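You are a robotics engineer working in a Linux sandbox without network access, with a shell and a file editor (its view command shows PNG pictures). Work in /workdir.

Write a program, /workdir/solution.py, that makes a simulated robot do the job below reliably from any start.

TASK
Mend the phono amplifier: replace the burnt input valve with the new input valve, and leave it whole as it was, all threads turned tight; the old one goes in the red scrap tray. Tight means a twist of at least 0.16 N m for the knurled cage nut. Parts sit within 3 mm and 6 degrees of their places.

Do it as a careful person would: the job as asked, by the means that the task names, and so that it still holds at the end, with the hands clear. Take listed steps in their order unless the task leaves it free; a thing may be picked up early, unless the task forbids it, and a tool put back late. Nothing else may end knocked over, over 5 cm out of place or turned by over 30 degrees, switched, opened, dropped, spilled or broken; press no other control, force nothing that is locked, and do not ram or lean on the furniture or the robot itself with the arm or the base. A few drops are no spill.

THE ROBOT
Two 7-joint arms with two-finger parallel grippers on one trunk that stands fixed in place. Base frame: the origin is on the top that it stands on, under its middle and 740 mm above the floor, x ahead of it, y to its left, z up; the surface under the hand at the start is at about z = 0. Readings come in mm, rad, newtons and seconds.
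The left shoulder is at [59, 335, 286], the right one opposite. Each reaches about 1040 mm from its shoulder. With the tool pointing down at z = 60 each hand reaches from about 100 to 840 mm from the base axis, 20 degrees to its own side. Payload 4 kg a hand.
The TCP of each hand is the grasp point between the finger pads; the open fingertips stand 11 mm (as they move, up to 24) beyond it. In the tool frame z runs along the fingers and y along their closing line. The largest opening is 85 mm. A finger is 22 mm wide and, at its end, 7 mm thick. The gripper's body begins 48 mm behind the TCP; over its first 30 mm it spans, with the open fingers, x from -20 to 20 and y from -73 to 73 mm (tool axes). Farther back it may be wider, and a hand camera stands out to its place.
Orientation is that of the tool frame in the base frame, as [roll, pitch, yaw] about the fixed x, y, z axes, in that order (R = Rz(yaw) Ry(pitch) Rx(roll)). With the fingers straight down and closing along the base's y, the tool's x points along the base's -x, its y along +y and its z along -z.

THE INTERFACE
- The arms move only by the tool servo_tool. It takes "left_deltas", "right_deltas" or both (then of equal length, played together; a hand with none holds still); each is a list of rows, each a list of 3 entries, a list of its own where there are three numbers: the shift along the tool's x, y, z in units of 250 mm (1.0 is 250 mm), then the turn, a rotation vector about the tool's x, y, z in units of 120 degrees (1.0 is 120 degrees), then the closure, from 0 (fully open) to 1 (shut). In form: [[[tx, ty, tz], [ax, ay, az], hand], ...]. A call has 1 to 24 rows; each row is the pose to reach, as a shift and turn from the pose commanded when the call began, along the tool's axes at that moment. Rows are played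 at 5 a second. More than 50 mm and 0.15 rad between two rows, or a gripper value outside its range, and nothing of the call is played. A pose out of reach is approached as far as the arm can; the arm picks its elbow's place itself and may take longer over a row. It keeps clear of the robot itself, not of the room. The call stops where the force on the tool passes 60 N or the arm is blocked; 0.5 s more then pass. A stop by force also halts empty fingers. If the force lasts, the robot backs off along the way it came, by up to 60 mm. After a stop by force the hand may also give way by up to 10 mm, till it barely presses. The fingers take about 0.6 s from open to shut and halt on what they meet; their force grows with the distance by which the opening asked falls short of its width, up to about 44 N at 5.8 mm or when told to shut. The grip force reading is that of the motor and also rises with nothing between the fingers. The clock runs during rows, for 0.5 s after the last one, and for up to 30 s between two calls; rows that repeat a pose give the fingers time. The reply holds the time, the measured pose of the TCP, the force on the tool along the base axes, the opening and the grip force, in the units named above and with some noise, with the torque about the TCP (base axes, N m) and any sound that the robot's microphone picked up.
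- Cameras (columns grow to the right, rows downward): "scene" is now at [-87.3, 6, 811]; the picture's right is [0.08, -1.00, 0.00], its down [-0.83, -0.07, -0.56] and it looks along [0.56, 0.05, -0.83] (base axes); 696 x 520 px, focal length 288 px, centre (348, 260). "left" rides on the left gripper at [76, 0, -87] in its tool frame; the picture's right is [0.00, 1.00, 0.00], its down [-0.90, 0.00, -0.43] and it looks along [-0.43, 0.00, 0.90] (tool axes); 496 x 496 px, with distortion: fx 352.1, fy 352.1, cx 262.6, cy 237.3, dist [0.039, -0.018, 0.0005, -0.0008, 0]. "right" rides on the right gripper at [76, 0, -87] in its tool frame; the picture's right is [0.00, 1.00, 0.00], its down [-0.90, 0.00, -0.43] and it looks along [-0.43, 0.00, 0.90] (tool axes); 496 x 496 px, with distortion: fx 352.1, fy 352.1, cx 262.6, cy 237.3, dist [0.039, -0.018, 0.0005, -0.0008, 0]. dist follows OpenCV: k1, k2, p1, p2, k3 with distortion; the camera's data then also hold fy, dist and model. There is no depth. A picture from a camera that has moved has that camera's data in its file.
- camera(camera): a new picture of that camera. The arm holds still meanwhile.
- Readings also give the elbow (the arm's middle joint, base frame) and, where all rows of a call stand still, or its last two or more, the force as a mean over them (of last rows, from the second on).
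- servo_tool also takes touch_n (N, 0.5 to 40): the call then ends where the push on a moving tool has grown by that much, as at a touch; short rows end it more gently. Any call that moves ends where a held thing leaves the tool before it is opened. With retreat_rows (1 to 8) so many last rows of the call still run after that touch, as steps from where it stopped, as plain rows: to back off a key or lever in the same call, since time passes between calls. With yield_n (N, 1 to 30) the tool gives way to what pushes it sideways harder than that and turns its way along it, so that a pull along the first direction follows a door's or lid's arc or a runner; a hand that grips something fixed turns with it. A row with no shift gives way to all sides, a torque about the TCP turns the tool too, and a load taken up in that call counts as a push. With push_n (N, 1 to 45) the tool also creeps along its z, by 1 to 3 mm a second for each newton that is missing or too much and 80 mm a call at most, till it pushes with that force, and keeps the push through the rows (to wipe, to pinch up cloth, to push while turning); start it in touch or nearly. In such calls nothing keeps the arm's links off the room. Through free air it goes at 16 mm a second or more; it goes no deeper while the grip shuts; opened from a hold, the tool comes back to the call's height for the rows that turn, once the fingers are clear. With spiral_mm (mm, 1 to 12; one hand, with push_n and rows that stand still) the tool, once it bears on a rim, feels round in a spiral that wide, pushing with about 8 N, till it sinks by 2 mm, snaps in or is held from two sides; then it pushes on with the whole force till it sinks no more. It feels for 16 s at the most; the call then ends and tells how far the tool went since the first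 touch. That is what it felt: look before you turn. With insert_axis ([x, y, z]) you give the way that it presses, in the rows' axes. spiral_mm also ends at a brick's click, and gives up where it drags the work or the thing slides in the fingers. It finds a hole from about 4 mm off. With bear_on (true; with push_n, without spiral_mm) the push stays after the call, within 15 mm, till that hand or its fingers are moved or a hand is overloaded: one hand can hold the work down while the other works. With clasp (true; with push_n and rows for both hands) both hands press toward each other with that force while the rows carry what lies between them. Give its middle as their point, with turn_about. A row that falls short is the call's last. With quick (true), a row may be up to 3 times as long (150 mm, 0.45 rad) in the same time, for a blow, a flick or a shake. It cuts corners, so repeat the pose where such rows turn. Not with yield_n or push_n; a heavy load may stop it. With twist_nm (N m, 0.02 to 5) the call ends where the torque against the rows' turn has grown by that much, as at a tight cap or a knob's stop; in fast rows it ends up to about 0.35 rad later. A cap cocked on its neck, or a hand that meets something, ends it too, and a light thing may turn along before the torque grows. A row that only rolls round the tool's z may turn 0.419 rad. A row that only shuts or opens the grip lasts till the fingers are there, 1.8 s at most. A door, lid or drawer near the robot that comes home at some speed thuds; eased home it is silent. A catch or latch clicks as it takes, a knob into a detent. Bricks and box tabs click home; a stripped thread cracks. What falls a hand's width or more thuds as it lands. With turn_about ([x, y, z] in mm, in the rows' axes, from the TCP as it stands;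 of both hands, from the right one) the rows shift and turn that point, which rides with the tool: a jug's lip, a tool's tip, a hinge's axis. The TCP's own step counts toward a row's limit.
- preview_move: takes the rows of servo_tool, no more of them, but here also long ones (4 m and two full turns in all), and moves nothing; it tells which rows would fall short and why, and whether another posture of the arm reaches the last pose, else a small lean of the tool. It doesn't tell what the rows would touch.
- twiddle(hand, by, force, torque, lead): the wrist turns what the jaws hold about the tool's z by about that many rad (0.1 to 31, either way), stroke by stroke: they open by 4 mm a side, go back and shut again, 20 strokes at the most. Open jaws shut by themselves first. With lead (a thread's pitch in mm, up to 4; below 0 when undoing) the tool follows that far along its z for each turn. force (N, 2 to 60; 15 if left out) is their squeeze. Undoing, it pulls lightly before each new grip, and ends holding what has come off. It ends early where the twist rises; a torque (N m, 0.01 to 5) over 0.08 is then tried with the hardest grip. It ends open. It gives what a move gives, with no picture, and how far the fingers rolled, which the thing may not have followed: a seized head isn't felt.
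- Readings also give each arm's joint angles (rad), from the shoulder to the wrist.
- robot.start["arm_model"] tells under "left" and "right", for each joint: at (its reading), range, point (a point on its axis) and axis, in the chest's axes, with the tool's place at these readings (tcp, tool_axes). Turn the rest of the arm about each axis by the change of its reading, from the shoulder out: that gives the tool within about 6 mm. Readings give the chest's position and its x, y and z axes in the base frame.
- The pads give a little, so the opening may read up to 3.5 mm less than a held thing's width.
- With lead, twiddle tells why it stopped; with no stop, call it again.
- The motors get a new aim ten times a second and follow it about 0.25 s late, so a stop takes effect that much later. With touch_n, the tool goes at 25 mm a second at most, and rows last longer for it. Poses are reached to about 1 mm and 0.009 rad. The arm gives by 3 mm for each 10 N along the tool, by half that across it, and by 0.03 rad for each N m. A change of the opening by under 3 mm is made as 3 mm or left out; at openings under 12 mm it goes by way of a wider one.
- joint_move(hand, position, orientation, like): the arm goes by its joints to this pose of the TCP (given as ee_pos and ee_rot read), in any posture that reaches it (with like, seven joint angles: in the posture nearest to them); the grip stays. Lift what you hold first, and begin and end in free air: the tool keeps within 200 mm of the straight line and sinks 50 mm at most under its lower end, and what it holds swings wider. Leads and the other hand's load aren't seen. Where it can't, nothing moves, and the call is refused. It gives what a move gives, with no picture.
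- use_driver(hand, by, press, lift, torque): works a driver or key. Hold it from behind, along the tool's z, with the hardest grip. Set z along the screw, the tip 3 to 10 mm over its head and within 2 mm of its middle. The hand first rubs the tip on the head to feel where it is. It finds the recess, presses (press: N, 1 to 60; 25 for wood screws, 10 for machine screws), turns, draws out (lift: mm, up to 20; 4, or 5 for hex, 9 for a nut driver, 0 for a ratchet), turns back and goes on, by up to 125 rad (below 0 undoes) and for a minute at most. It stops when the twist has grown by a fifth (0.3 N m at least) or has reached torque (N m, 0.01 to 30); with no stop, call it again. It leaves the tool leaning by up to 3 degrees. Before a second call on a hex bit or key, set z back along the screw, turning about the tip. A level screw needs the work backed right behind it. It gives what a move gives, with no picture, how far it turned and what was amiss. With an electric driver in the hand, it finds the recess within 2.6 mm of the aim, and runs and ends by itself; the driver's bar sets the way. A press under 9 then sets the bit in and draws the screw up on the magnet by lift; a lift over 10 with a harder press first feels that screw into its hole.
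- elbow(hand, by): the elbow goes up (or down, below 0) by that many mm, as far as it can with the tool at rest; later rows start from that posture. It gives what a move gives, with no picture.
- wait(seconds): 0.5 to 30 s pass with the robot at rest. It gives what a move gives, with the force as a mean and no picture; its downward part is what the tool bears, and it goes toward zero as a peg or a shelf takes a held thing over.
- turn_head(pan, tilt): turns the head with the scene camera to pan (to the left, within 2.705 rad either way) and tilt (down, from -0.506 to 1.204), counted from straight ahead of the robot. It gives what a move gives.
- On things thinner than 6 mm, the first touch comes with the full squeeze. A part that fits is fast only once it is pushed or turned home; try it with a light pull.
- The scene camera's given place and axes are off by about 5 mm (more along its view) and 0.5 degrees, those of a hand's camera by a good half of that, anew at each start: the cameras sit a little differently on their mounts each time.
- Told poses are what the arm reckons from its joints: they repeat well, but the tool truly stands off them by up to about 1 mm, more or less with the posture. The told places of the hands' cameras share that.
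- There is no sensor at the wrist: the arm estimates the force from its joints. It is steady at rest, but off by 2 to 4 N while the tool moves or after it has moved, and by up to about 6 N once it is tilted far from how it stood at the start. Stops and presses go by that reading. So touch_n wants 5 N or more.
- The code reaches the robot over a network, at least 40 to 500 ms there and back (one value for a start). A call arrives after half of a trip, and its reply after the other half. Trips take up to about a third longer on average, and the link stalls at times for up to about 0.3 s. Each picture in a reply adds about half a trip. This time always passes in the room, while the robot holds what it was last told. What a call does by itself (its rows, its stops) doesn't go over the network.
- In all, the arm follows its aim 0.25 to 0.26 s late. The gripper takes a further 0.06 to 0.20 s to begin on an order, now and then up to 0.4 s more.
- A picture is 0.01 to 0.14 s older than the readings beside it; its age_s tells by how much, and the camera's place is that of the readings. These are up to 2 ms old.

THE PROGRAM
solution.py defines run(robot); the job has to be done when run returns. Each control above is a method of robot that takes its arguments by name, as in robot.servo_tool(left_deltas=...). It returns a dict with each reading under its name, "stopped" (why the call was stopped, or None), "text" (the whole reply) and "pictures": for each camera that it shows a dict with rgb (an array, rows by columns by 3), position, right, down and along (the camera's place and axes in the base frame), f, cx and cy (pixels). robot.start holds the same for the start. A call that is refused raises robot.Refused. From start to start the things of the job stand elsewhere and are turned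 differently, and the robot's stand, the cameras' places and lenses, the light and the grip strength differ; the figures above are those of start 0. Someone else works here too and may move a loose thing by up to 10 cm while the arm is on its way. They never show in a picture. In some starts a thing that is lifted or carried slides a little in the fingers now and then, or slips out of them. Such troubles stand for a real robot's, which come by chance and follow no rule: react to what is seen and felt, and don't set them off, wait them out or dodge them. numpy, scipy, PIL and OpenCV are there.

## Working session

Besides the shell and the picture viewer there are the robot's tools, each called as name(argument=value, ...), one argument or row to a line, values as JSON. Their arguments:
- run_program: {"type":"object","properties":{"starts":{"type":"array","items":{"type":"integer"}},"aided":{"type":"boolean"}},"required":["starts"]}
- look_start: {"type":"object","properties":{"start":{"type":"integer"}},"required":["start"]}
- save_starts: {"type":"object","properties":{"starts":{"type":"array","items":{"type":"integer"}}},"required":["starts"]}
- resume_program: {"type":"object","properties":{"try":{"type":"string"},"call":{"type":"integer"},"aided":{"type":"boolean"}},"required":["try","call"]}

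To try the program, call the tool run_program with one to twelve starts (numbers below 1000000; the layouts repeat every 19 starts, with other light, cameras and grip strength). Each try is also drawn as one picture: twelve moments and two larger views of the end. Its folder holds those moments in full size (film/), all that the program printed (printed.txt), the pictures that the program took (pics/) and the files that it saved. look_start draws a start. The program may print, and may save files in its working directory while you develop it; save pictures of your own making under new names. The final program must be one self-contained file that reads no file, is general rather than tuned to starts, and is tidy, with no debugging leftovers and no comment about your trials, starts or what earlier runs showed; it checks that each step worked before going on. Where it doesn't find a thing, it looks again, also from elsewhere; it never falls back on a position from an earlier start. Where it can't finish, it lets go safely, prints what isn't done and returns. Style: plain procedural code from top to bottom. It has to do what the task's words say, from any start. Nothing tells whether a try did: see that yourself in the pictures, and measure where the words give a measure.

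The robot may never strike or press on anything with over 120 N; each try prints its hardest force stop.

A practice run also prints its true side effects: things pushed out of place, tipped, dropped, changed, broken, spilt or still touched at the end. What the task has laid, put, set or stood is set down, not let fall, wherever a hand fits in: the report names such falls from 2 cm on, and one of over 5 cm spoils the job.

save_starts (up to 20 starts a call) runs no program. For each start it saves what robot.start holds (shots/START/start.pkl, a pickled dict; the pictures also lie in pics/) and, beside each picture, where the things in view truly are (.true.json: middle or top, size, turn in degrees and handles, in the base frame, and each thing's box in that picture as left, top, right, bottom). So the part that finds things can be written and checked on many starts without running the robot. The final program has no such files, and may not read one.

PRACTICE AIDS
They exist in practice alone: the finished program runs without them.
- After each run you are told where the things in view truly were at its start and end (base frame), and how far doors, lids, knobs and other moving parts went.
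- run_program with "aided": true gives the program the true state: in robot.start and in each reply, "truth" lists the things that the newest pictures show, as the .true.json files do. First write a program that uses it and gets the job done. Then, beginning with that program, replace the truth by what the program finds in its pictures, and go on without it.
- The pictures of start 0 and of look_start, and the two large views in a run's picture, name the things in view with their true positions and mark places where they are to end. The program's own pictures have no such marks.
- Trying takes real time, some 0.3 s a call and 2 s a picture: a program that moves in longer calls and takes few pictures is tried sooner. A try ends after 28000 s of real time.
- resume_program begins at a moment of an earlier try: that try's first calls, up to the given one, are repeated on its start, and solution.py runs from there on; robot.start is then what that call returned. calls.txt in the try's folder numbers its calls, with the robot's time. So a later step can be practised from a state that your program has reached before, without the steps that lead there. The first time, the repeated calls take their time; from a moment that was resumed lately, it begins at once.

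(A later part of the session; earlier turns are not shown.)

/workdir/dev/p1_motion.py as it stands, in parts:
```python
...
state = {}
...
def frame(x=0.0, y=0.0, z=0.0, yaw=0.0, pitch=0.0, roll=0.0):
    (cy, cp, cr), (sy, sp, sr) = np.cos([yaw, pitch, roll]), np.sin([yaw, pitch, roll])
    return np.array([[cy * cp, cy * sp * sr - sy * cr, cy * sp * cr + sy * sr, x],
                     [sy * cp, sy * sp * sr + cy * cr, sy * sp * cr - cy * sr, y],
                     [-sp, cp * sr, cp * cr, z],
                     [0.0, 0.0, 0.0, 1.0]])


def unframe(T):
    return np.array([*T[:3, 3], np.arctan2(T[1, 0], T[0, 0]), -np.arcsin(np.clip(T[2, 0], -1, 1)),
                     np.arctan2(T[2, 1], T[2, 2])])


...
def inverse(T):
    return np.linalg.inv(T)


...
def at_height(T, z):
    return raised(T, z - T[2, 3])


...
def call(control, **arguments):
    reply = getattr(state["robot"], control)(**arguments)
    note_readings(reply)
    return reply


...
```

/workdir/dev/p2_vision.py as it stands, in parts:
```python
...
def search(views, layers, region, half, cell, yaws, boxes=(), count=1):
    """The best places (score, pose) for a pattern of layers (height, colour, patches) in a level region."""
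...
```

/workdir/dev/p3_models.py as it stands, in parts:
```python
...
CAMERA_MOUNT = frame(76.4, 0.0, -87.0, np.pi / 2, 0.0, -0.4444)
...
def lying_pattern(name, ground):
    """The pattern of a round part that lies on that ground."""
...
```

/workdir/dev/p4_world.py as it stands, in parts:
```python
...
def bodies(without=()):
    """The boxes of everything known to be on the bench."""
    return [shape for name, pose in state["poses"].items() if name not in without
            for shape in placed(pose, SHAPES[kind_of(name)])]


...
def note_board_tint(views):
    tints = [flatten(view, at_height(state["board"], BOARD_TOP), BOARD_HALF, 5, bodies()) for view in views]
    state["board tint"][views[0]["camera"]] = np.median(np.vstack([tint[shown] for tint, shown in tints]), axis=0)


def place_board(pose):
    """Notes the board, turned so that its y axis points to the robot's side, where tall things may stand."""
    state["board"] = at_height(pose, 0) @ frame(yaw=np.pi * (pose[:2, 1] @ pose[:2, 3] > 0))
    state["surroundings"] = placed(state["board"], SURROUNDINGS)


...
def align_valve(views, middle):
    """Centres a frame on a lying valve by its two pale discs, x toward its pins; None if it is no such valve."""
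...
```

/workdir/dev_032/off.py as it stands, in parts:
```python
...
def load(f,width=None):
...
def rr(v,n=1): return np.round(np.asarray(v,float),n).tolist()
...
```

run_program(
  starts=[81,82,83,84,85,86,87,88,89,90,91,92],
)

```text
start 81: the program ran to its end; ended at 2660 s after 1453 calls; force stops 0; side effects: none; picture: runs/040_start81/film.png
truly, at the start (base frame, mm): phono amplifier chassis middle [305.0, -158.0, 74.0], turned 37.0 degrees; valve retainer bar middle [318.0, -176.0, 119.0], turned 37.0 degrees; valve cage middle [318.0, -176.0, 93.0], turned 37.0 degrees; output valve middle [318.0, -176.0, 87.0], turned 37.0 degrees; output valve middle [358.0, -145.0, 87.0], turned 37.0 degrees; new input valve middle [428.0, 42.0, 21.0], turned 120.0 degrees; valve shield middle [278.0, -206.0, 85.0], turned 37.0 degrees; knurled cage nut middle [248.0, -229.0, 134.0], turned 37.0 degrees; knurled cage nut middle [388.0, -122.0, 134.0], turned 37.0 degrees; red scrap tray top [590.0, 164.0, 15.0], turned 44.0 degrees; beige work board middle [414.0, -28.0, 10.0], turned 44.0 degrees; scrap tray middle [590.0, 164.0, 25.0], turned 44.0 degrees; phono amplifier leaflet middle [236.0, 253.0, 133.0], turned 45.0 degrees
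truly, at the end (base frame, mm): phono amplifier chassis middle [305.0, -158.0, 74.0], turned 37.0 degrees; valve retainer bar middle [318.0, -176.0, 119.0], turned 37.0 degrees; valve cage middle [517.0, 51.0, 50.0], turned 130.0 degrees; output valve middle [318.0, -176.0, 87.0], turned 37.0 degrees; output valve middle [358.0, -145.0, 87.0], turned 37.0 degrees; new input valve middle [278.0, -206.0, 81.0], turned -65.0 degrees; valve shield middle [278.0, -206.0, 85.0], turned 37.0 degrees; knurled cage nut middle [212.0, -49.0, 17.0], turned -61.0 degrees; knurled cage nut middle [451.0, 49.0, 17.0], turned 51.0 degrees; burnt input valve middle [603.0, 167.0, 25.0], turned -28.0 degrees; red scrap tray top [590.0, 164.0, 15.0], turned 44.0 degrees; postal scale middle [113.0, 792.0, 139.0], turned 135.0 degrees; cd mailer middle [14.0, 580.0, 138.0], turned 135.0 degrees
Trying again: the bar isn't where it was
Trying again: the cage has left the fingers
Trying again: the cage isn't to be seen
Trying again: the cage isn't to be seen
Trying again: the cage isn't to be seen
Trying again: the cage isn't to be seen
Trying again: the cage isn't to be seen
Trying again: the cage isn't to be seen
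Trying again: the cage isn't to be seen
Not done: fit the cage, fit the second nut, fit the first nut

start 82: the program ran to its end; ended at 1240 s after 424 calls; force stops 0; side effects: none; picture: runs/040_start82/film.png
truly, at the start (base frame, mm): phono amplifier chassis middle [451.0, -45.0, 74.0], turned 45.0 degrees; valve retainer bar middle [466.0, -61.0, 119.0], turned 45.0 degrees; valve cage middle [466.0, -61.0, 93.0], turned 45.0 degrees; output valve middle [466.0, -61.0, 87.0], turned 45.0 degrees; output valve middle [502.0, -26.0, 87.0], turned 45.0 degrees; new input valve middle [660.0, 135.0, 21.0], turned 64.0 degrees; valve shield middle [431.0, -96.0, 85.0], turned 45.0 degrees; knurled cage nut middle [403.0, -123.0, 134.0], turned 45.0 degrees; knurled cage nut middle [529.0, 1.0, 134.0], turned 45.0 degrees; burnt input valve middle [431.0, -96.0, 81.0], turned 45.0 degrees; red scrap tray top [600.0, 191.0, 15.0], turned 45.0 degrees; phono amplifier leaflet middle [228.0, 215.0, 133.0], turned 45.0 degrees; beige work board middle [428.0, -5.0, 10.0], turned 45.0 degrees
truly, at the end (base frame, mm): phono amplifier chassis middle [451.0, -46.0, 74.0], turned 44.0 degrees; valve retainer bar middle [466.0, -61.0, 119.0], turned 45.0 degrees; valve cage middle [465.0, -62.0, 93.0], turned 45.0 degrees; output valve middle [502.0, -26.0, 87.0], turned 44.0 degrees; new input valve middle [430.0, -96.0, 81.0], turned 123.0 degrees; valve shield middle [430.0, -96.0, 85.0], turned 43.0 degrees; knurled cage nut middle [403.0, -123.0, 134.0], turned -117.0 degrees; knurled cage nut middle [529.0, 0.0, 134.0], turned 29.0 degrees; burnt input valve middle [598.0, 201.0, 25.0], turned 132.0 degrees; red scrap tray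 top [600.0, 191.0, 15.0], turned 45.0 degrees; cd mailer middle [14.0, 580.0, 138.0], turned 135.0 degrees
The job is done.

start 83: the program ran to its end; ended at 535 s after 327 calls; force stops 0; side effects: none; picture: runs/040_start83/film.png
truly, at the start (base frame, mm): phono amplifier chassis middle [356.0, -115.0, 74.0], turned 2.0 degrees; valve retainer bar middle [356.0, -137.0, 119.0], turned 2.0 degrees; valve cage middle [356.0, -137.0, 93.0], turned 2.0 degrees; output valve middle [356.0, -137.0, 87.0], turned 2.0 degrees; output valve middle [406.0, -136.0, 87.0], turned 2.0 degrees; new input valve middle [502.0, 4.0, 21.0], turned -23.0 degrees; valve shield middle [306.0, -138.0, 85.0], turned 2.0 degrees; knurled cage nut middle [268.0, -140.0, 134.0], turned 2.0 degrees; knurled cage nut middle [444.0, -135.0, 134.0], turned 2.0 degrees; red scrap tray top [595.0, 156.0, 15.0], turned 44.0 degrees; phono amplifier leaflet middle [306.0, 270.0, 133.0], turned 43.0 degrees; beige work board middle [417.0, -35.0, 10.0], turned 44.0 degrees
truly, at the end (base frame, mm): phono amplifier chassis middle [356.0, -115.0, 74.0], turned 2.0 degrees; valve retainer bar middle [356.0, -137.0, 119.0], turned 2.0 degrees; valve cage middle [356.0, -137.0, 93.0], turned 2.0 degrees; output valve middle [356.0, -137.0, 87.0], turned 2.0 degrees; output valve middle [406.0, -136.0, 87.0], turned 2.0 degrees; new input valve middle [538.0, 59.0, 21.0], turned -23.0 degrees; knurled cage nut middle [268.0, -140.0, 134.0], turned 2.0 degrees; knurled cage nut middle [444.0, -135.0, 134.0], turned 2.0 degrees; red scrap tray top [595.0, 156.0, 15.0], turned 44.0 degrees; postal scale middle [113.0, 792.0, 139.0], turned 135.0 degrees; cd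 mailer middle [14.0, 580.0, 138.0], turned 135.0 degrees
Trying again: the new valve isn't where it was
Trying again: the new valve isn't where it was
Trying again: the new valve isn't where it was
Trying again: the new valve isn't where it was
Trying again: the new valve isn't where it was
Trying again: the new valve isn't where it was
Trying again: the new valve isn't where it was
Trying again: the new valve isn't where it was
Not done: stand up the new valve, undo the first nut, undo the second nut, put aside the cage, put aside the bar, put aside the shield, clear away the first nut, clear away the second nut, scrap the burnt valve, fit the new valve, fit the shield, fit the bar, fit the cage, fit the second nut, fit the first nut

start 84: the program ran to its end; ended at 1162 s after 431 calls; force stops 0; side effects: none; picture: runs/040_start84/film.png
truly, at the start (base frame, mm): phono amplifier chassis middle [294.0, -135.0, 74.0], turned 69.0 degrees; valve retainer bar middle [315.0, -143.0, 119.0], turned 69.0 degrees; valve cage middle [315.0, -143.0, 93.0], turned 69.0 degrees; output valve middle [315.0, -143.0, 87.0], turned 69.0 degrees; output valve middle [333.0, -96.0, 87.0], turned 69.0 degrees; new input valve middle [656.0, 142.0, 21.0], turned 137.0 degrees; valve shield middle [297.0, -189.0, 85.0], turned 69.0 degrees; knurled cage nut middle [283.0, -225.0, 134.0], turned 69.0 degrees; knurled cage nut middle [346.0, -61.0, 134.0], turned 69.0 degrees; burnt input valve middle [297.0, -189.0, 81.0], turned 69.0 degrees; red scrap tray top [602.0, 186.0, 15.0], turned 46.0 degrees; beige work board middle [433.0, -12.0, 10.0], turned 46.0 degrees; phono amplifier leaflet middle [236.0, 219.0, 133.0], turned 48.0 degrees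; scrap tray middle [602.0, 186.0, 25.0], turned 46.0 degrees
truly, at the end (base frame, mm): phono amplifier chassis middle [293.0, -135.0, 74.0], turned 68.0 degrees; valve retainer bar middle [313.0, -143.0, 119.0], turned 68.0 degrees; valve cage middle [313.0, -143.0, 93.0], turned 68.0 degrees; output valve middle [313.0, -143.0, 87.0], turned 68.0 degrees; output valve middle [332.0, -97.0, 87.0], turned 68.0 degrees; valve shield middle [294.0, -189.0, 85.0], turned 83.0 degrees; knurled cage nut middle [280.0, -225.0, 134.0], turned 14.0 degrees; knurled cage nut middle [346.0, -61.0, 134.0], turned -10.0 degrees; burnt input valve middle [607.0, 203.0, 25.0], turned 140.0 degrees; red scrap tray top [602.0, 186.0, 15.0], turned 46.0 degrees; postal scale middle [113.0, 792.0, 139.0], turned 135.0 degrees; cd mailer middle [14.0, 580.0, 138.0], turned 135.0 degrees
The job is done.

start 85: the program ran to its end; ended at 1182 s after 482 calls; force stops 0; side effects: none; picture: runs/040_start85/film.png
truly, at the start (base frame, mm): phono amplifier chassis middle [565.0, 0.0, 74.0], turned 73.0 degrees; valve retainer bar middle [587.0, -6.0, 119.0], turned 73.0 degrees; valve cage middle [587.0, -6.0, 93.0], turned 73.0 degrees; output valve middle [586.0, -6.0, 87.0], turned 73.0 degrees; output valve middle [601.0, 42.0, 87.0], turned 73.0 degrees; new input valve middle [597.0, 329.0, 21.0], turned 88.0 degrees; valve shield middle [572.0, -54.0, 85.0], turned 73.0 degrees; knurled cage nut middle [561.0, -90.0, 134.0], turned 73.0 degrees; knurled cage nut middle [612.0, 78.0, 134.0], turned 73.0 degrees; red scrap tray top [499.0, 319.0, 15.0], turned 92.0 degrees; phono amplifier leaflet middle [203.0, -10.0, 133.0], turned 90.0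 degrees; scrap tray middle [499.0, 319.0, 25.0], turned 92.0 degrees; beige work board middle [521.0, 60.0, 10.0], turned 92.0 degrees
truly, at the end (base frame, mm): phono amplifier chassis middle [565.0, 0.0, 74.0], turned 73.0 degrees; valve retainer bar middle [586.0, -6.0, 119.0], turned 73.0 degrees; valve cage middle [586.0, -7.0, 93.0], turned 73.0 degrees; output valve middle [586.0, -6.0, 87.0], turned 73.0 degrees; output valve middle [601.0, 42.0, 87.0], turned 73.0 degrees; new input valve middle [572.0, -54.0, 81.0], turned -30.0 degrees; valve shield middle [571.0, -54.0, 85.0], turned 71.0 degrees; knurled cage nut middle [560.0, -90.0, 134.0], turned 30.0 degrees; knurled cage nut middle [612.0, 78.0, 134.0], turned -164.0 degrees; burnt input valve middle [493.0, 314.0, 25.0], turned 155.0 degrees; red scrap tray top [499.0, 319.0, 15.0], turned 92.0 degrees; synth lead middle [279.0, 625.0, 3.0]; synth lead middle [279.0, 543.0, 3.0]; synth lead plug middle [387.0, 564.0, 7.0], turned 90.0 degrees; synth lead plug middle [387.0, 646.0, 7.0], turned 90.0 degrees; band t-shirt middle [252.0, -407.0, 39.0], its own corners (two of the hem, then the upper outer ends) [[189.0, -433.0, 1.0], [239.0, -386.0, 1.0], [351.0, -423.0, 1.0], [272.0, -448.0, 1.0]], the middle of its top edge [270.0, -427.0, 73.0], 15% lying open
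The job is done.

start 86: the program ran to its end; ended at 1074 s after 445 calls; force stops 0; side effects: none; picture: runs/040_start86/film.png
truly, at the start (base frame, mm): phono amplifier chassis middle [424.0, -26.0, 74.0], turned 156.0 degrees; valve retainer bar middle [433.0, -6.0, 119.0], turned 156.0 degrees; valve cage middle [433.0, -6.0, 93.0], turned 156.0 degrees; output valve middle [432.0, -6.0, 87.0], turned 156.0 degrees; output valve middle [387.0, 15.0, 87.0], turned 156.0 degrees; new input valve middle [356.0, 216.0, 21.0], turned 156.0 degrees; valve shield middle [478.0, -26.0, 85.0], turned 156.0 degrees; knurled cage nut middle [513.0, -41.0, 134.0], turned 156.0 degrees; knurled cage nut middle [352.0, 30.0, 134.0], turned 156.0 degrees; red scrap tray top [164.0, 179.0, 15.0], turned 136.0 degrees; phono amplifier leaflet middle [224.0, -252.0, 133.0], turned 135.0 degrees; beige work board middle [363.0, 10.0, 10.0], turned 136.0 degrees; scrap tray middle [164.0, 179.0, 25.0], turned 136.0 degrees
truly, at the end (base frame, mm): phono amplifier chassis middle [423.0, -26.0, 74.0], turned 157.0 degrees; valve cage middle [431.0, -5.0, 93.0], turned 156.0 degrees; knurled cage nut middle [513.0, -40.0, 134.0], turned -173.0 degrees; knurled cage nut middle [351.0, 29.0, 134.0], turned -85.0 degrees; burnt input valve middle [164.0, 181.0, 25.0], turned 108.0 degrees; red scrap tray top [165.0, 179.0, 15.0], turned 136.0 degrees; band t-shirt middle [537.0, -534.0, 39.0], its own corners (two of the hem, then the upper outer ends) [[511.0, -597.0, 1.0], [513.0, -528.0, 1.0], [618.0, -475.0, 1.0], [580.0, -549.0, 1.0]], the middle of its top edge [564.0, -535.0, 73.0], 15% lying open
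The job is done.

start 87: the program ran to its end; ended at 1312 s after 438 calls; force stops 0; side effects: none; picture: runs/040_start87/film.png
truly, at the start (base frame, mm): phono amplifier chassis middle [510.0, 11.0, 74.0], turned 103.0 degrees; valve retainer bar middle [532.0, 16.0, 119.0], turned 103.0 degrees; valve cage middle [532.0, 16.0, 93.0], turned 103.0 degrees; output valve middle [532.0, 16.0, 87.0], turned 103.0 degrees; output valve middle [520.0, 65.0, 87.0], turned 103.0 degrees; new input valve middle [673.0, 278.0, 21.0], turned 125.0 degrees; valve shield middle [543.0, -33.0, 85.0], turned 103.0 degrees; knurled cage nut middle [552.0, -70.0, 134.0], turned 103.0 degrees; knurled cage nut middle [511.0, 102.0, 134.0], turned 103.0 degrees; red scrap tray top [502.0, 294.0, 15.0], turned 90.0 degrees; phono amplifier leaflet middle [197.0, 5.0, 133.0], turned 90.0 degrees; beige work board middle [515.0, 33.0, 10.0], turned 90.0 degrees; band t-shirt middle [252.0, -407.0, 39.0], its own corners (two of the hem, then the upper outer ends) [[189.0, -433.0, 1.0], [239.0, -386.0, 1.0], [351.0, -423.0, 1.0], [272.0, -448.0, 1.0]], the middle of its top edge [270.0, -427.0, 73.0], 15% lying open; scrap tray middle [502.0, 294.0, 25.0], turned 90.0 degrees
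truly, at the end (base frame, mm): phono amplifier chassis middle [510.0, 11.0, 74.0], turned 103.0 degrees; valve retainer bar middle [531.0, 17.0, 119.0], turned 103.0 degrees; valve cage middle [531.0, 15.0, 93.0], turned 103.0 degrees; output valve middle [532.0, 16.0, 87.0], turned 103.0 degrees; output valve middle [520.0, 65.0, 87.0], turned 103.0 degrees; valve shield middle [543.0, -33.0, 85.0], turned 105.0 degrees; knurled cage nut middle [552.0, -70.0, 134.0], turned -90.0 degrees; knurled cage nut middle [511.0, 102.0, 134.0], turned -7.0 degrees; burnt input valve middle [505.0, 297.0, 25.0], turned 150.0 degrees; red scrap tray top [502.0, 294.0, 15.0], turned 90.0 degrees; synth lead middle [279.0, 625.0, 3.0]; synth lead middle [279.0, 543.0, 3.0]; synth lead plug middle [387.0, 564.0, 7.0], turned 90.0 degrees; band t-shirt middle [252.0, -407.0, 39.0], its own corners (two of the hem, then the upper outer ends) [[189.0, -433.0, 1.0], [239.0, -386.0, 1.0], [351.0, -423.0, 1.0], [272.0, -448.0, 1.0]], the middle of its top edge [270.0, -427.0, 73.0], 15% lying open; synth lead plug middle [387.0, 646.0, 7.0], turned 90.0 degrees; synth lead plug middle [433.0, 608.0, 7.0], turned 90.0 degrees
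The job is done.

start 88: the program ran to its end; ended at 1205 s after 445 calls; force stops 0; side effects: none; picture: runs/040_start88/film.png
truly, at the start (base frame, mm): phono amplifier chassis middle [459.0, -60.0, 74.0], turned 168.0 degrees; valve retainer bar middle [464.0, -39.0, 119.0], turned 168.0 degrees; valve cage middle [464.0, -39.0, 93.0], turned 168.0 degrees; output valve middle [464.0, -39.0, 87.0], turned 168.0 degrees; output valve middle [415.0, -28.0, 87.0], turned 168.0 degrees; new input valve middle [431.0, 134.0, 21.0], turned 160.0 degrees; valve shield middle [512.0, -49.0, 85.0], turned 168.0 degrees; knurled cage nut middle [549.0, -58.0, 134.0], turned 168.0 degrees; knurled cage nut middle [378.0, -20.0, 134.0], turned 168.0 degrees; red scrap tray top [208.0, 166.0, 15.0], turned 133.0 degrees; phono amplifier leaflet middle [221.0, -249.0, 133.0], turned 135.0 degrees; scrap tray middle [208.0, 166.0, 25.0], turned 133.0 degrees; beige work board middle [396.0, -14.0, 10.0], turned 133.0 degrees
truly, at the end (base frame, mm): phono amplifier chassis middle [459.0, -60.0, 74.0], turned 168.0 degrees; valve cage middle [464.0, -38.0, 93.0], turned 168.0 degrees; new input valve middle [512.0, -49.0, 81.0], turned -129.0 degrees; knurled cage nut middle [549.0, -57.0, 134.0], turned -52.0 degrees; knurled cage nut middle [377.0, -20.0, 134.0], turned -25.0 degrees; burnt input valve middle [207.0, 169.0, 25.0], turned 106.0 degrees; red scrap tray top [208.0, 166.0, 15.0], turned 133.0 degrees; band t-shirt middle [537.0, -534.0, 39.0], its own corners (two of the hem, then the upper outer ends) [[511.0, -597.0, 1.0], [513.0, -528.0, 1.0], [618.0, -475.0, 1.0], [580.0, -549.0, 1.0]], the middle of its top edge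 [564.0, -535.0, 73.0], 15% lying open
The job is done.

start 89: the program ran to its end; ended at 1211 s after 467 calls; force stops 0; side effects: none; picture: runs/040_start89/film.png
truly, at the start (base frame, mm): phono amplifier chassis middle [381.0, -66.0, 74.0], turned 112.0 degrees; valve retainer bar middle [401.0, -58.0, 119.0], turned 112.0 degrees; valve cage middle [401.0, -58.0, 93.0], turned 112.0 degrees; output valve middle [401.0, -58.0, 87.0], turned 112.0 degrees; output valve middle [383.0, -11.0, 87.0], turned 112.0 degrees; new input valve middle [236.0, 103.0, 21.0], turned -4.0 degrees; valve shield middle [420.0, -104.0, 85.0], turned 112.0 degrees; knurled cage nut middle [434.0, -139.0, 134.0], turned 112.0 degrees; knurled cage nut middle [369.0, 24.0, 134.0], turned 112.0 degrees; burnt input valve middle [420.0, -104.0, 81.0], turned 112.0 degrees; red scrap tray top [166.0, 180.0, 15.0], turned 135.0 degrees; phono amplifier leaflet middle [183.0, -217.0, 133.0], turned 137.0 degrees; beige work board middle [361.0, 7.0, 10.0], turned 135.0 degrees; scrap tray middle [166.0, 180.0, 25.0], turned 135.0 degrees
truly, at the end (base frame, mm): phono amplifier chassis middle [380.0, -66.0, 74.0], turned 112.0 degrees; valve retainer bar middle [400.0, -57.0, 119.0], turned 112.0 degrees; valve cage middle [401.0, -57.0, 93.0], turned 112.0 degrees; output valve middle [400.0, -57.0, 87.0], turned 112.0 degrees; output valve middle [382.0, -11.0, 87.0], turned 112.0 degrees; valve shield middle [419.0, -104.0, 85.0], turned 112.0 degrees; knurled cage nut middle [434.0, -139.0, 134.0], turned -159.0 degrees; knurled cage nut middle [367.0, 24.0, 134.0], turned 170.0 degrees; burnt input valve middle [165.0, 180.0, 25.0],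 turned 106.0 degrees; red scrap tray top [166.0, 180.0, 15.0], turned 135.0 degrees; band t-shirt middle [537.0, -534.0, 39.0], its own corners (two of the hem, then the upper outer ends) [[511.0, -597.0, 1.0], [513.0, -528.0, 1.0], [618.0, -475.0, 1.0], [580.0, -549.0, 1.0]], the middle of its top edge [564.0, -535.0, 73.0], 15% lying open
Trying again: the cage isn't where it was
The job is done.

start 90: the program ran to its end; ended at 1050 s after 440 calls; force stops 0; side effects: none; picture: runs/040_start90/film.png
truly, at the start (base frame, mm): phono amplifier chassis middle [343.0, -121.0, 74.0], turned 8.0 degrees; valve retainer bar middle [346.0, -143.0, 119.0], turned 8.0 degrees; valve cage middle [346.0, -143.0, 93.0], turned 8.0 degrees; output valve middle [346.0, -143.0, 87.0], turned 8.0 degrees; output valve middle [396.0, -136.0, 87.0], turned 8.0 degrees; new input valve middle [604.0, -96.0, 10.0], turned 128.0 degrees; valve shield middle [297.0, -150.0, 85.0], turned 8.0 degrees; knurled cage nut middle [259.0, -155.0, 134.0], turned 8.0 degrees; knurled cage nut middle [433.0, -131.0, 134.0], turned 8.0 degrees; burnt input valve middle [297.0, -150.0, 81.0], turned 8.0 degrees; red scrap tray top [601.0, 177.0, 15.0], turned 45.0 degrees; beige work board middle [427.0, -17.0, 10.0], turned 45.0 degrees; phono amplifier leaflet middle [293.0, 271.0, 133.0], turned 39.0 degrees; scrap tray middle [601.0, 177.0, 25.0], turned 45.0 degrees
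truly, at the end (base frame, mm): phono amplifier chassis middle [344.0, -121.0, 74.0], turned 8.0 degrees; valve retainer bar middle [348.0, -142.0, 119.0], turned 9.0 degrees; valve cage middle [347.0, -143.0, 93.0], turned 8.0 degrees; output valve middle [347.0, -142.0, 87.0], turned 8.0 degrees; output valve middle [396.0, -135.0, 87.0], turned 8.0 degrees; new input valve middle [297.0, -150.0, 81.0], turned 150.0 degrees; valve shield middle [297.0, -150.0, 85.0], turned 8.0 degrees; knurled cage nut middle [260.0, -155.0, 134.0], turned 93.0 degrees; knurled cage nut middle [434.0, -130.0, 134.0], turned 79.0 degrees; burnt input valve middle [601.0, 181.0, 25.0], turned 137.0 degrees; red scrap tray top [601.0, 177.0, 15.0], turned 45.0 degrees; postal scale middle [113.0, 792.0, 139.0], turned 135.0 degrees; cd mailer middle [14.0, 580.0, 138.0], turned 135.0 degrees
The job is done.

start 91: the program ran to its end; ended at 1208 s after 437 calls; force stops 0; side effects: none; picture: runs/040_start91/film.png
truly, at the start (base frame, mm): phono amplifier chassis middle [395.0, -80.0, 74.0], turned 12.0 degrees; valve retainer bar middle [400.0, -102.0, 119.0], turned 12.0 degrees; valve cage middle [400.0, -102.0, 93.0], turned 12.0 degrees; output valve middle [399.0, -102.0, 87.0], turned 12.0 degrees; output valve middle [448.0, -91.0, 87.0], turned 12.0 degrees; new input valve middle [657.0, -44.0, 10.0], turned 159.0 degrees; valve shield middle [350.0, -112.0, 85.0], turned 12.0 degrees; knurled cage nut middle [313.0, -119.0, 134.0], turned 12.0 degrees; knurled cage nut middle [485.0, -84.0, 134.0], turned 12.0 degrees; red scrap tray top [594.0, 179.0, 15.0], turned 46.0 degrees; phono amplifier leaflet middle [285.0, 278.0, 133.0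], turned 41.0 degrees; beige work board middle [425.0, -20.0, 10.0], turned 46.0 degrees; scrap tray middle [594.0, 179.0, 25.0], turned 46.0 degrees
truly, at the end (base frame, mm): phono amplifier chassis middle [395.0, -81.0, 74.0], turned 12.0 degrees; valve retainer bar middle [400.0, -102.0, 119.0], turned 12.0 degrees; valve cage middle [400.0, -102.0, 93.0], turned 12.0 degrees; valve shield middle [351.0, -113.0, 85.0], turned 11.0 degrees; knurled cage nut middle [313.0, -120.0, 134.0], turned -61.0 degrees; knurled cage nut middle [486.0, -84.0, 134.0], turned -43.0 degrees; burnt input valve middle [593.0, 178.0, 25.0], turned 138.0 degrees; red scrap tray top [594.0, 179.0, 15.0], turned 46.0 degrees; postal scale middle [113.0, 792.0, 139.0], turned 135.0 degrees; cd mailer middle [14.0, 580.0, 138.0], turned 135.0 degrees
The job is done.

start 92: the program ran to its end; ended at 1054 s after 423 calls; force stops 0; side effects: none; picture: runs/040_start92/film.png
truly, at the start (base frame, mm): phono amplifier chassis middle [455.0, -86.0, 74.0], turned 39.0 degrees; valve retainer bar middle [469.0, -103.0, 119.0], turned 39.0 degrees; valve cage middle [469.0, -103.0, 93.0], turned 39.0 degrees; output valve middle [469.0, -103.0, 87.0], turned 39.0 degrees; output valve middle [508.0, -71.0, 87.0], turned 39.0 degrees; new input valve middle [686.0, 17.0, 21.0], turned -149.0 degrees; valve shield middle [430.0, -134.0, 85.0], turned 39.0 degrees; knurled cage nut middle [400.0, -158.0, 134.0], turned 39.0 degrees; knurled cage nut middle [537.0, -47.0, 134.0], turned 39.0 degrees; red scrap tray top [607.0, 177.0, 15.0], turned 46.0 degrees; phono amplifier leaflet middle [268.0, 248.0, 133.0], turned 53.0 degrees; beige work board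 middle [438.0, -21.0, 10.0], turned 46.0 degrees; scrap tray middle [607.0, 177.0, 25.0], turned 46.0 degrees
truly, at the end (base frame, mm): phono amplifier chassis middle [455.0, -86.0, 74.0], turned 39.0 degrees; valve retainer bar middle [470.0, -103.0, 119.0], turned 39.0 degrees; valve cage middle [469.0, -102.0, 93.0], turned 39.0 degrees; output valve middle [469.0, -103.0, 87.0], turned 39.0 degrees; valve shield middle [430.0, -134.0, 85.0], turned 38.0 degrees; knurled cage nut middle [401.0, -158.0, 134.0], turned -24.0 degrees; knurled cage nut middle [537.0, -47.0, 134.0], turned -17.0 degrees; burnt input valve middle [609.0, 177.0, 25.0], turned 167.0 degrees; red scrap tray top [607.0, 177.0, 15.0], turned 46.0 degrees; postal scale middle [113.0, 792.0, 139.0], turned 135.0 degrees; cd mailer middle [14.0, 580.0, 138.0], turned 135.0 degrees
The job is done.
```

```bash
cd /workdir; cat dev/pic.py dev/off.py; ls runs/040_start83 runs/040_start83/pics | head -40; ls runs/040_start83/pics | wc -l; grep -n camera runs/040_start83/calls.txt | awk '{printf "%s ", $1}' | cut -c1-900
```

```text
# usage: pic.py run cols scale call numbers... (crop optional via env CROP=x0,y0,x1,y1)
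import sys,glob,os,cv2,numpy as np
run=f'/workdir/runs/{sys.argv[1]}'
def picture_of(run,n):
    st=sorted(glob.glob(run+'/st*.pkl')); ps=[p for p in sorted(glob.glob(run+'/pics/*.png'),key=lambda p:int(os.path.basename(p).split('_')[0])) if not os.path.basename(p).startswith('000')]
    return ps[[int(s[-8:-4]) for s in st].index(n)]
if __name__=='__main__':
    cols=int(sys.argv[2]); sc=float(sys.argv[3]); ims=[]
    for n in sys.argv[4:]:
        r=run
        if ':' in n: r,n=n.split(':'); r='/workdir/runs/'+r
        f=picture_of(r,int(n)); im=cv2.imread(f)
        if 'scene' not in f: im=im[::-1,::-1]
        if os.environ.get('CROP'):
            x0,y0,x1,y1=map(int,os.environ['CROP'].split(',')); im=im[y0:y1,x0:x1]
        im=cv2.resize(im,None,fx=sc,fy=sc,interpolation=cv2.INTER_CUBIC if sc>1 else cv2.INTER_AREA); cv2.putText(im,n,(3,14),0,.5,(0,255,255),1); ims.append(im)
    h=max(i.shape[0] for i in ims); w=max(i.shape[1] for i in ims)
    W=np.zeros((h*((len(ims)+cols-1)//cols),w*cols,3),np.uint8)
    for k,i in enumerate(ims): W[h*(k//cols):h*(k//cols)+i.shape[0],w*(k%cols):w*(k%cols)+i.shape[1]]=i
    cv2.imwrite('/tmp/m.png',W)
import sys,glob,pickle,json,os
import numpy as np, cv2
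_d='/workdir/dev'
for _p in sorted(glob.glob(_d+'/p[0-9]_*.py')): exec(compile(open(_p).read(),_p,'exec'))
state['mount']={k:np.eye(4) for k in ('scene','left','right')}
STARTS=[1,2,3,4,5,6,8,9,10,13,15,16]
def load(f,width=None):
    b=f[:-4]; rgb=cv2.imread(b+'.png')[:,:,::-1]
    if os.path.exists(b+'.pkl'):
        d=pickle.load(open(b+'.pkl','rb')); P=d['pic']; r=d['r']; cam=os.path.basename(b).split('_')[1]
    else:
        P=json.load(open(b+'.json')); P={k:(np.array(v) if isinstance(v,list) else v) for k,v in P.items()}; r={}; cam=b.split('_')[-1]
    P['rgb']=rgb
    v=make_view(cam,P,width or r.get(cam+'_width',85)); v['r']=r; v['raw']=rgb.copy(); v['name']=b
    return v
def T_(v,name,k=0):
    L=[t for t in v['r'].get('truth',[]) if t['name']==name and 'centre' in t]
    return L[k] if len(L)>k else None
def TF(t,z=0): return frame(*t['centre'][:2],z,np.radians(t['yaw']))
def px(v,pts): return to_pixels(v,apply(inverse(camera_pose(v)),np.atleast_2d(pts)))
def draw(v,pts,sc=2,img=None,col=(0,255,255)):
    if img is None: img=cv2.resize(v['raw'][:,:,::-1],None,fx=sc,fy=sc,interpolation=cv2.INTER_CUBIC)
    for p in px(v,pts): cv2.circle(img,tuple(int(x) for x in np.round(((p+.5)*sc-.5)*16)),12,col,-1,cv2.LINE_AA,4)
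    return img
def sheet(ims,cols,fn='/tmp/m.png'):
    h=max(i.shape[0] for i in ims); w=max(i.shape[1] for i in ims)
    W=np.zeros((h*((len(ims)+cols-1)//cols),w*cols,3),np.uint8)
    for k,i in enumerate(ims):
        if i.ndim==2: i=cv2.cvtColor(i,cv2.COLOR_GRAY2BGR)
        W[h*(k//cols):h*(k//cols)+i.shape[0],w*(k%cols):w*(k%cols)+i.shape[1]]=i
    cv2.imwrite(fn,W)
def u8(rgb): return np.ascontiguousarray((np.clip(rgb,0,1)*255).astype(np.uint8)[:,:,::-1])
def rr(v,n=1): return np.round(np.asarray(v,float),n).tolist()
def TS(s,name):
    for f in sorted(glob.glob(f'{_d}/../runs/010_start{s}/s*.pkl')):
        for t in pickle.load(open(f,'rb'))['r']['truth']:
            if t['name']==name and 'centre' in t: return t
def at(run,n):
    """Restores the program's state at a picture and returns the view."""
    run=f'/workdir/runs/{run}'
    st=sorted(glob.glob(run+'/st*.pkl')); ps=[p for p in sorted(glob.glob(run+'/pics/*.png'),key=lambda p:int(os.path.basename(p).split('_')[0])) if not os.path.basename(p).startswith('000')]
    k=[int(s[-8:-4]) for s in st].index(n); d=pickle.load(open(st[k],'rb')); state.update(d); state.setdefault('skins',{})
    cam=d['camera']; v=load(ps[k],d['width'].get(cam,85)); v['truth']=d['truth']; v['load']=[]
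    if cam!='scene':
        state['tool'][cam]=v['told']@inverse(CAMERA_MOUNT); v['load']=placed(tool(cam),load_boxes(cam))
    return v
def crop(v,centre,pts,r=55,sc=4):
    c=px(v,centre)[0].astype(int); im=draw(v,pts,sc); im=cv2.copyMakeBorder(im,*[r*sc]*4,0)
    return im[c[1]*sc:(c[1]+2*r)*sc,c[0]*sc:(c[0]+2*r)*sc][::-1,::-1].copy()
runs/040_start83:
calls.txt
film
film.png
pics
printed.txt
solution.py

runs/040_start83/pics:
000_left.json
000_left.png
000_right.json
000_right.png
000_scene.json
000_scene.png
018_scene.json
018_scene.png
025_right.json
025_right.png
030_right.json
030_right.png
035_right.json
035_right.png
039_right.json
039_right.png
044_right.json
044_right.png
059_left.json
059_left.png
064_left.json
064_left.png
069_left.json
069_left.png
073_left.json
073_left.png
078_left.json
078_left.png
083_left.json
083_left.png
087_left.json
154
14:14 20:20 24:24 28:28 31:31 35:35 47:47 51:51 55:55 58:58 62:62 66:66 70:70 74:74 78:78 82:82 86:86 89:89 95:95 99:99 103:103 107:107 113:113 117:117 120:120 122:122 128:128 132:132 136:136 140:140 146:146 150:150 153:153 155:155 161:161 165:165 169:169 173:173 179:179 183:183 186:186 188:188 194:194 198:198 202:202 206:206 212:212 216:216 219:219 221:221 227:227 231:231 235:235 239:239 245:245 249:249 252:252 254:254 260:260 264:264 268:268 272:272 278:278 282:282 285:285 287:287 293:293 297:297 301:301 305:305 311:311 315:315 318:318 320:320 
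```

View /workdir/runs/040_start81/film.png

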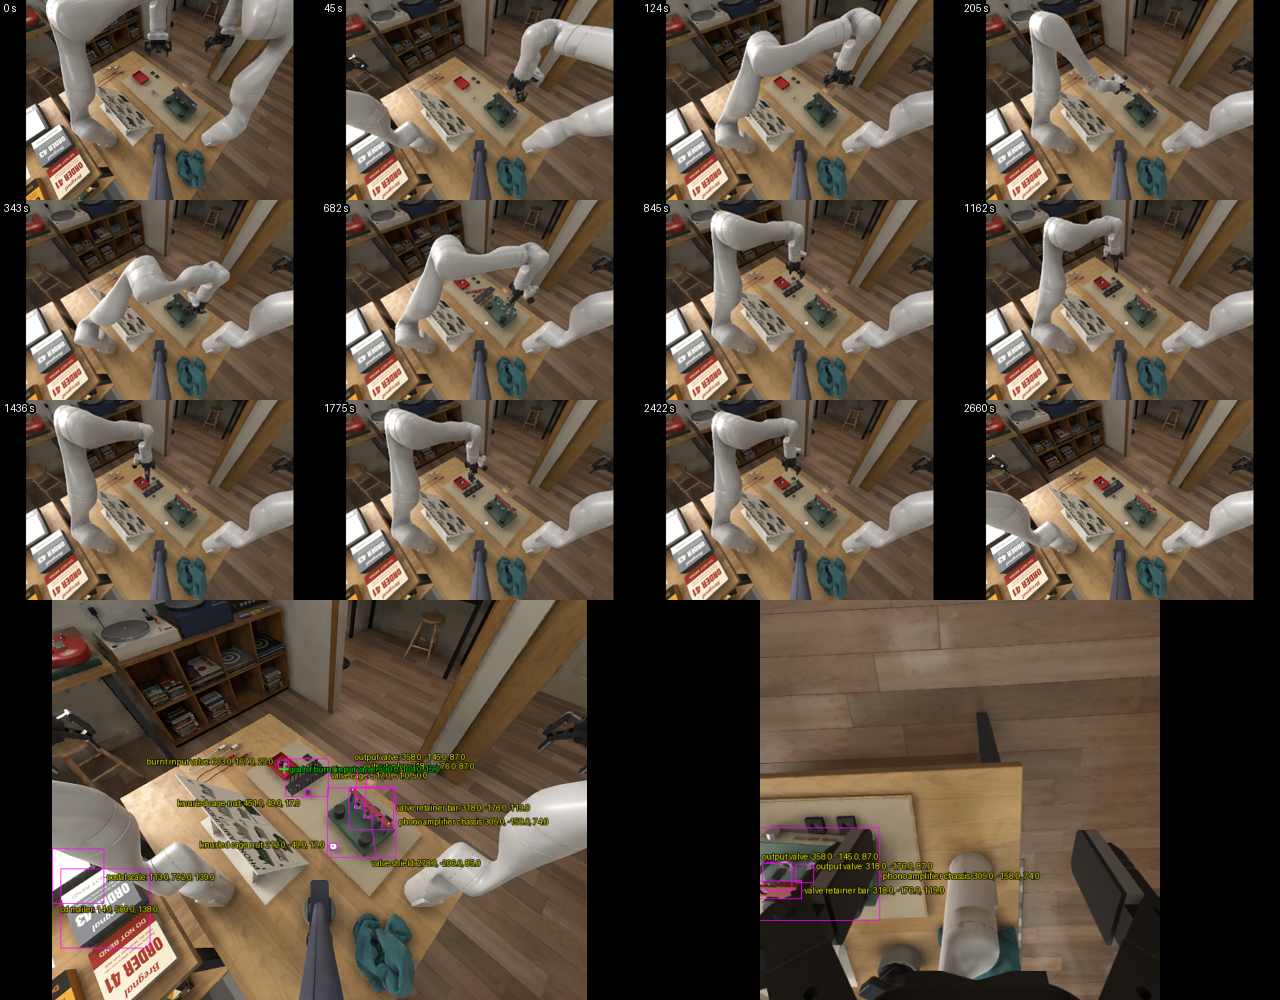

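```bash
cd /workdir; cat > /tmp/pp.py <<'EOF'
# pp.py run cols scale call...   (pictures of a run without hooks, by call number)
import sys,glob,os,cv2,numpy as np
def pics(run):
    run='/workdir/runs/'+run
    calls=[int(l.split()[0]) for l in open(run+'/calls.txt') if l.split() and l.split()[-1]=='camera']
    ps=[p for p in sorted(glob.glob(run+'/pics/*.png'),key=lambda p:int(os.path.basename(p).split('_')[0])) if not os.path.basename(p).startswith('000')]
    return dict(zip(calls,ps))
if __name__=='__main__':
    P=pics(sys.argv[1]); cols=int(sys.argv[2]); sc=float(sys.argv[3]); ims=[]
    for n in sys.argv[4:]:
        f=P[int(n)]; im=cv2.imread(f)
        if 'scene' not in f: im=im[::-1,::-1]
        im=cv2.resize(im,None,fx=sc,fy=sc,interpolation=cv2.INTER_CUBIC if sc>1 else cv2.INTER_AREA); cv2.putText(im,n,(3,14),0,.5,(0,255,255),1); ims.append(im)
    h=max(i.shape[0] for i in ims); w=max(i.shape[1] for i in ims)
    W=np.zeros((h*((len(ims)+cols-1)//cols),w*cols,3),np.uint8)
    for k,i in enumerate(ims): W[h*(k//cols):h*(k//cols)+i.shape[0],w*(k%cols):w*(k%cols)+i.shape[1]]=i
    cv2.imwrite('/tmp/m.png',W)
EOF
awk '$NF=="camera" && $2>700 && $2<1000 {printf "%s(%d) ", $1, $2}' runs/040_start81/calls.txt; echo; ls -la --time-style=full-iso runs/040_start*/printed.txt | awk '{print $7,$9}'; python /tmp/pp.py 040_start83 3 0.9 86 89 95 117 120 122
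```

```text
320(707) 326(714) 328(717) 335(728) 339(732) 343(735) 347(739) 353(751) 357(759) 361(768) 363(771) 366(775) 372(783) 374(786) 378(792) 382(798) 384(801) 387(805) 393(812) 397(817) 401(820) 405(824) 409(832) 413(840) 417(848) 421(856) 425(865) 429(873) 433(877) 437(881) 441(885) 445(888) 450(898) 454(906) 458(914) 462(922) 466(930) 470(938) 474(950) 478(954) 482(958) 486(961) 491(972) 495(980) 499(988) 503(996) 
04:43:26.318339384 runs/040_start81/printed.txt
04:31:35.016205191 runs/040_start82/printed.txt
04:07:00.402870825 runs/040_start83/printed.txt
04:26:32.886354160 runs/040_start84/printed.txt
04:26:35.050440591 runs/040_start85/printed.txt
04:26:13.278367399 runs/040_start86/printed.txt
04:30:19.702310634 runs/040_start87/printed.txt
04:28:06.474305764 runs/040_start88/printed.txt
04:28:03.986305673 runs/040_start89/printed.txt
04:25:11.094299354 runs/040_start90/printed.txt
04:27:44.294607074 runs/040_start91/printed.txt
04:24:55.290298777 runs/040_start92/printed.txt
```

View /tmp/m.png

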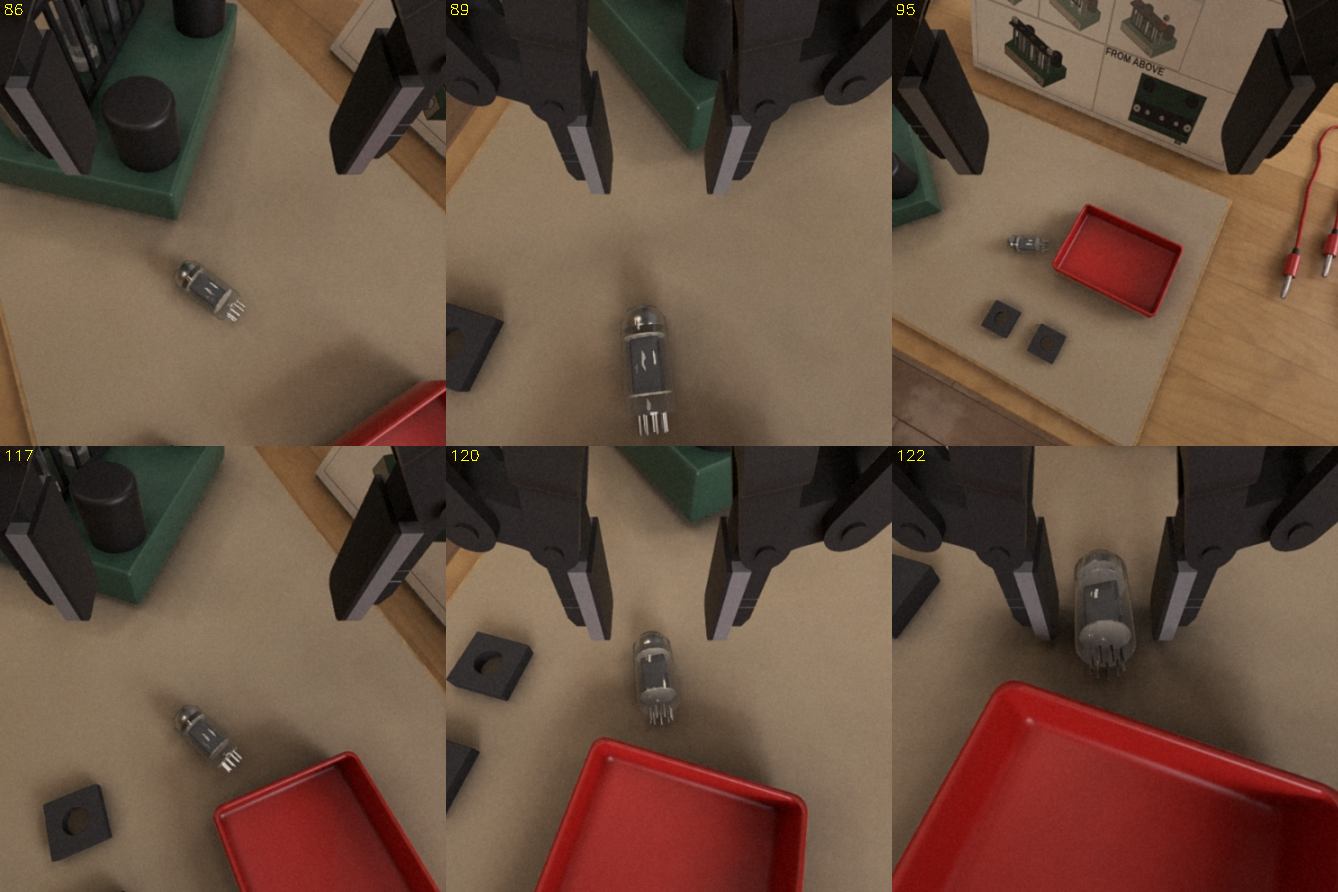

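```bash
cd /workdir; sed -n '383,396p' runs/040_start81/calls.txt | tr '\n' ';'; python /tmp/pp.py 040_start81 3 0.9 382 384 387 393 409 413
```

```text
383 801.8 s servo_tool;384 801.9 s camera;385 803.7 s servo_tool;386 805.5 s servo_tool;387 805.6 s camera;388 807.0 s servo_tool;389 808.0 s servo_tool;390 809.5 s joint_move;391 811.5 s joint_move;392 812.8 s servo_tool;393 812.8 s camera;394 814.2 s joint_move;395 816.5 s joint_move;396 817.3 s servo_tool;
```

View /tmp/m.png

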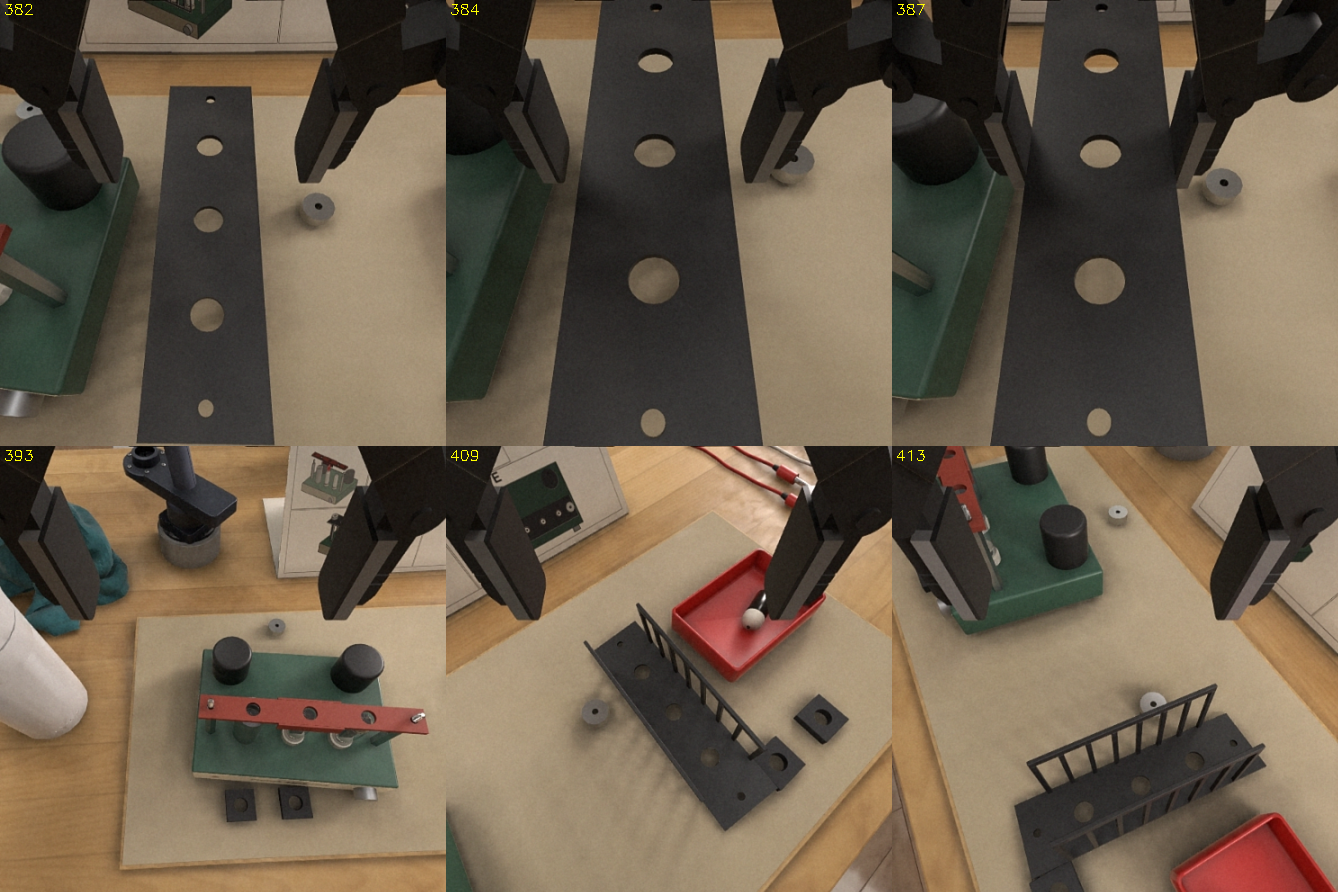

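```bash
cd /workdir/dev; cat > /tmp/o83.py <<'EOF'
import sys; sys.path[:0]=['/workdir/dev','/tmp']
from off import *
from pp import pics
P=pics('040_start83')
state.update({'poses':{'tray':frame(595,156,0,np.radians(44)),'amp':frame(356,-137,0,np.radians(2))},'board tint':{},'skins':{},'seated':set(),'held':None})
place_board(frame(417,-35,0,np.radians(44)))
note_board_tint([load(P[47])])
c=np.array([538,59,21.])
import off
_al=off.align_valve
for n in (117,120,122,153,155,186,188):
    v=load(P[n],36.5 if n!=117 else 85)
    layers=lying_pattern('new valve',11.0); boxes=bodies()
    _,rough=search([v],layers,frame(*c[:2]),(48,48),1.0,np.radians(np.arange(0,360,5)),boxes)[0]
    score,mid=search([v],layers,rough,(44,24),0.5,np.radians(np.arange(-6,7,1.5)),boxes)[0]
    al=align_valve([v],at_height(mid,layers[0][0]))
    T=v['told']@inverse(CAMERA_MOUNT)
    print(n,'score %.2f'%score,rr(unframe(mid)[:2]),rr(np.degrees(unframe(mid)[3])),None if al is None else (rr(unframe(al)[:2]),rr(np.degrees(unframe(al)[3]))),'tool',rr(T[:3,3]),'lean',rr(np.degrees(np.arccos(-T[2,2]))))
EOF
python /tmp/o83.py
```

```text
117 score 0.89 [536.6, 61.2] 63.0 ([537.0, 62.1], 63.0) tool [519.4, 56.5, 144.6] lean 0.4
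120 score 0.80 [534.1, 57.5] 63.0 ([535.5, 60.1], 63.0) tool [537.0, 60.8, 92.2] lean 0.4
122 score 0.80 [533.2, 54.5] 65.0 ([534.9, 58.0], 65.0) tool [537.0, 60.2, 36.5] lean 0.1
153 score 0.80 [534.2, 57.3] 61.5 ([535.6, 59.9], 61.5) tool [537.7, 60.8, 92.5] lean 0.2
155 score 0.80 [532.8, 53.5] 63.5 ([535.0, 58.0], 63.5) tool [536.9, 60.5, 37.2] lean 0.2
186 score 0.80 [534.5, 57.8] 62.0 ([535.8, 60.4], 62.0) tool [535.8, 61.5, 92.6] lean 0.2
188 score 0.79 [533.8, 54.7] 63.5 ([535.5, 58.2], 63.5) tool [536.9, 60.9, 36.7] lean 0.4
```

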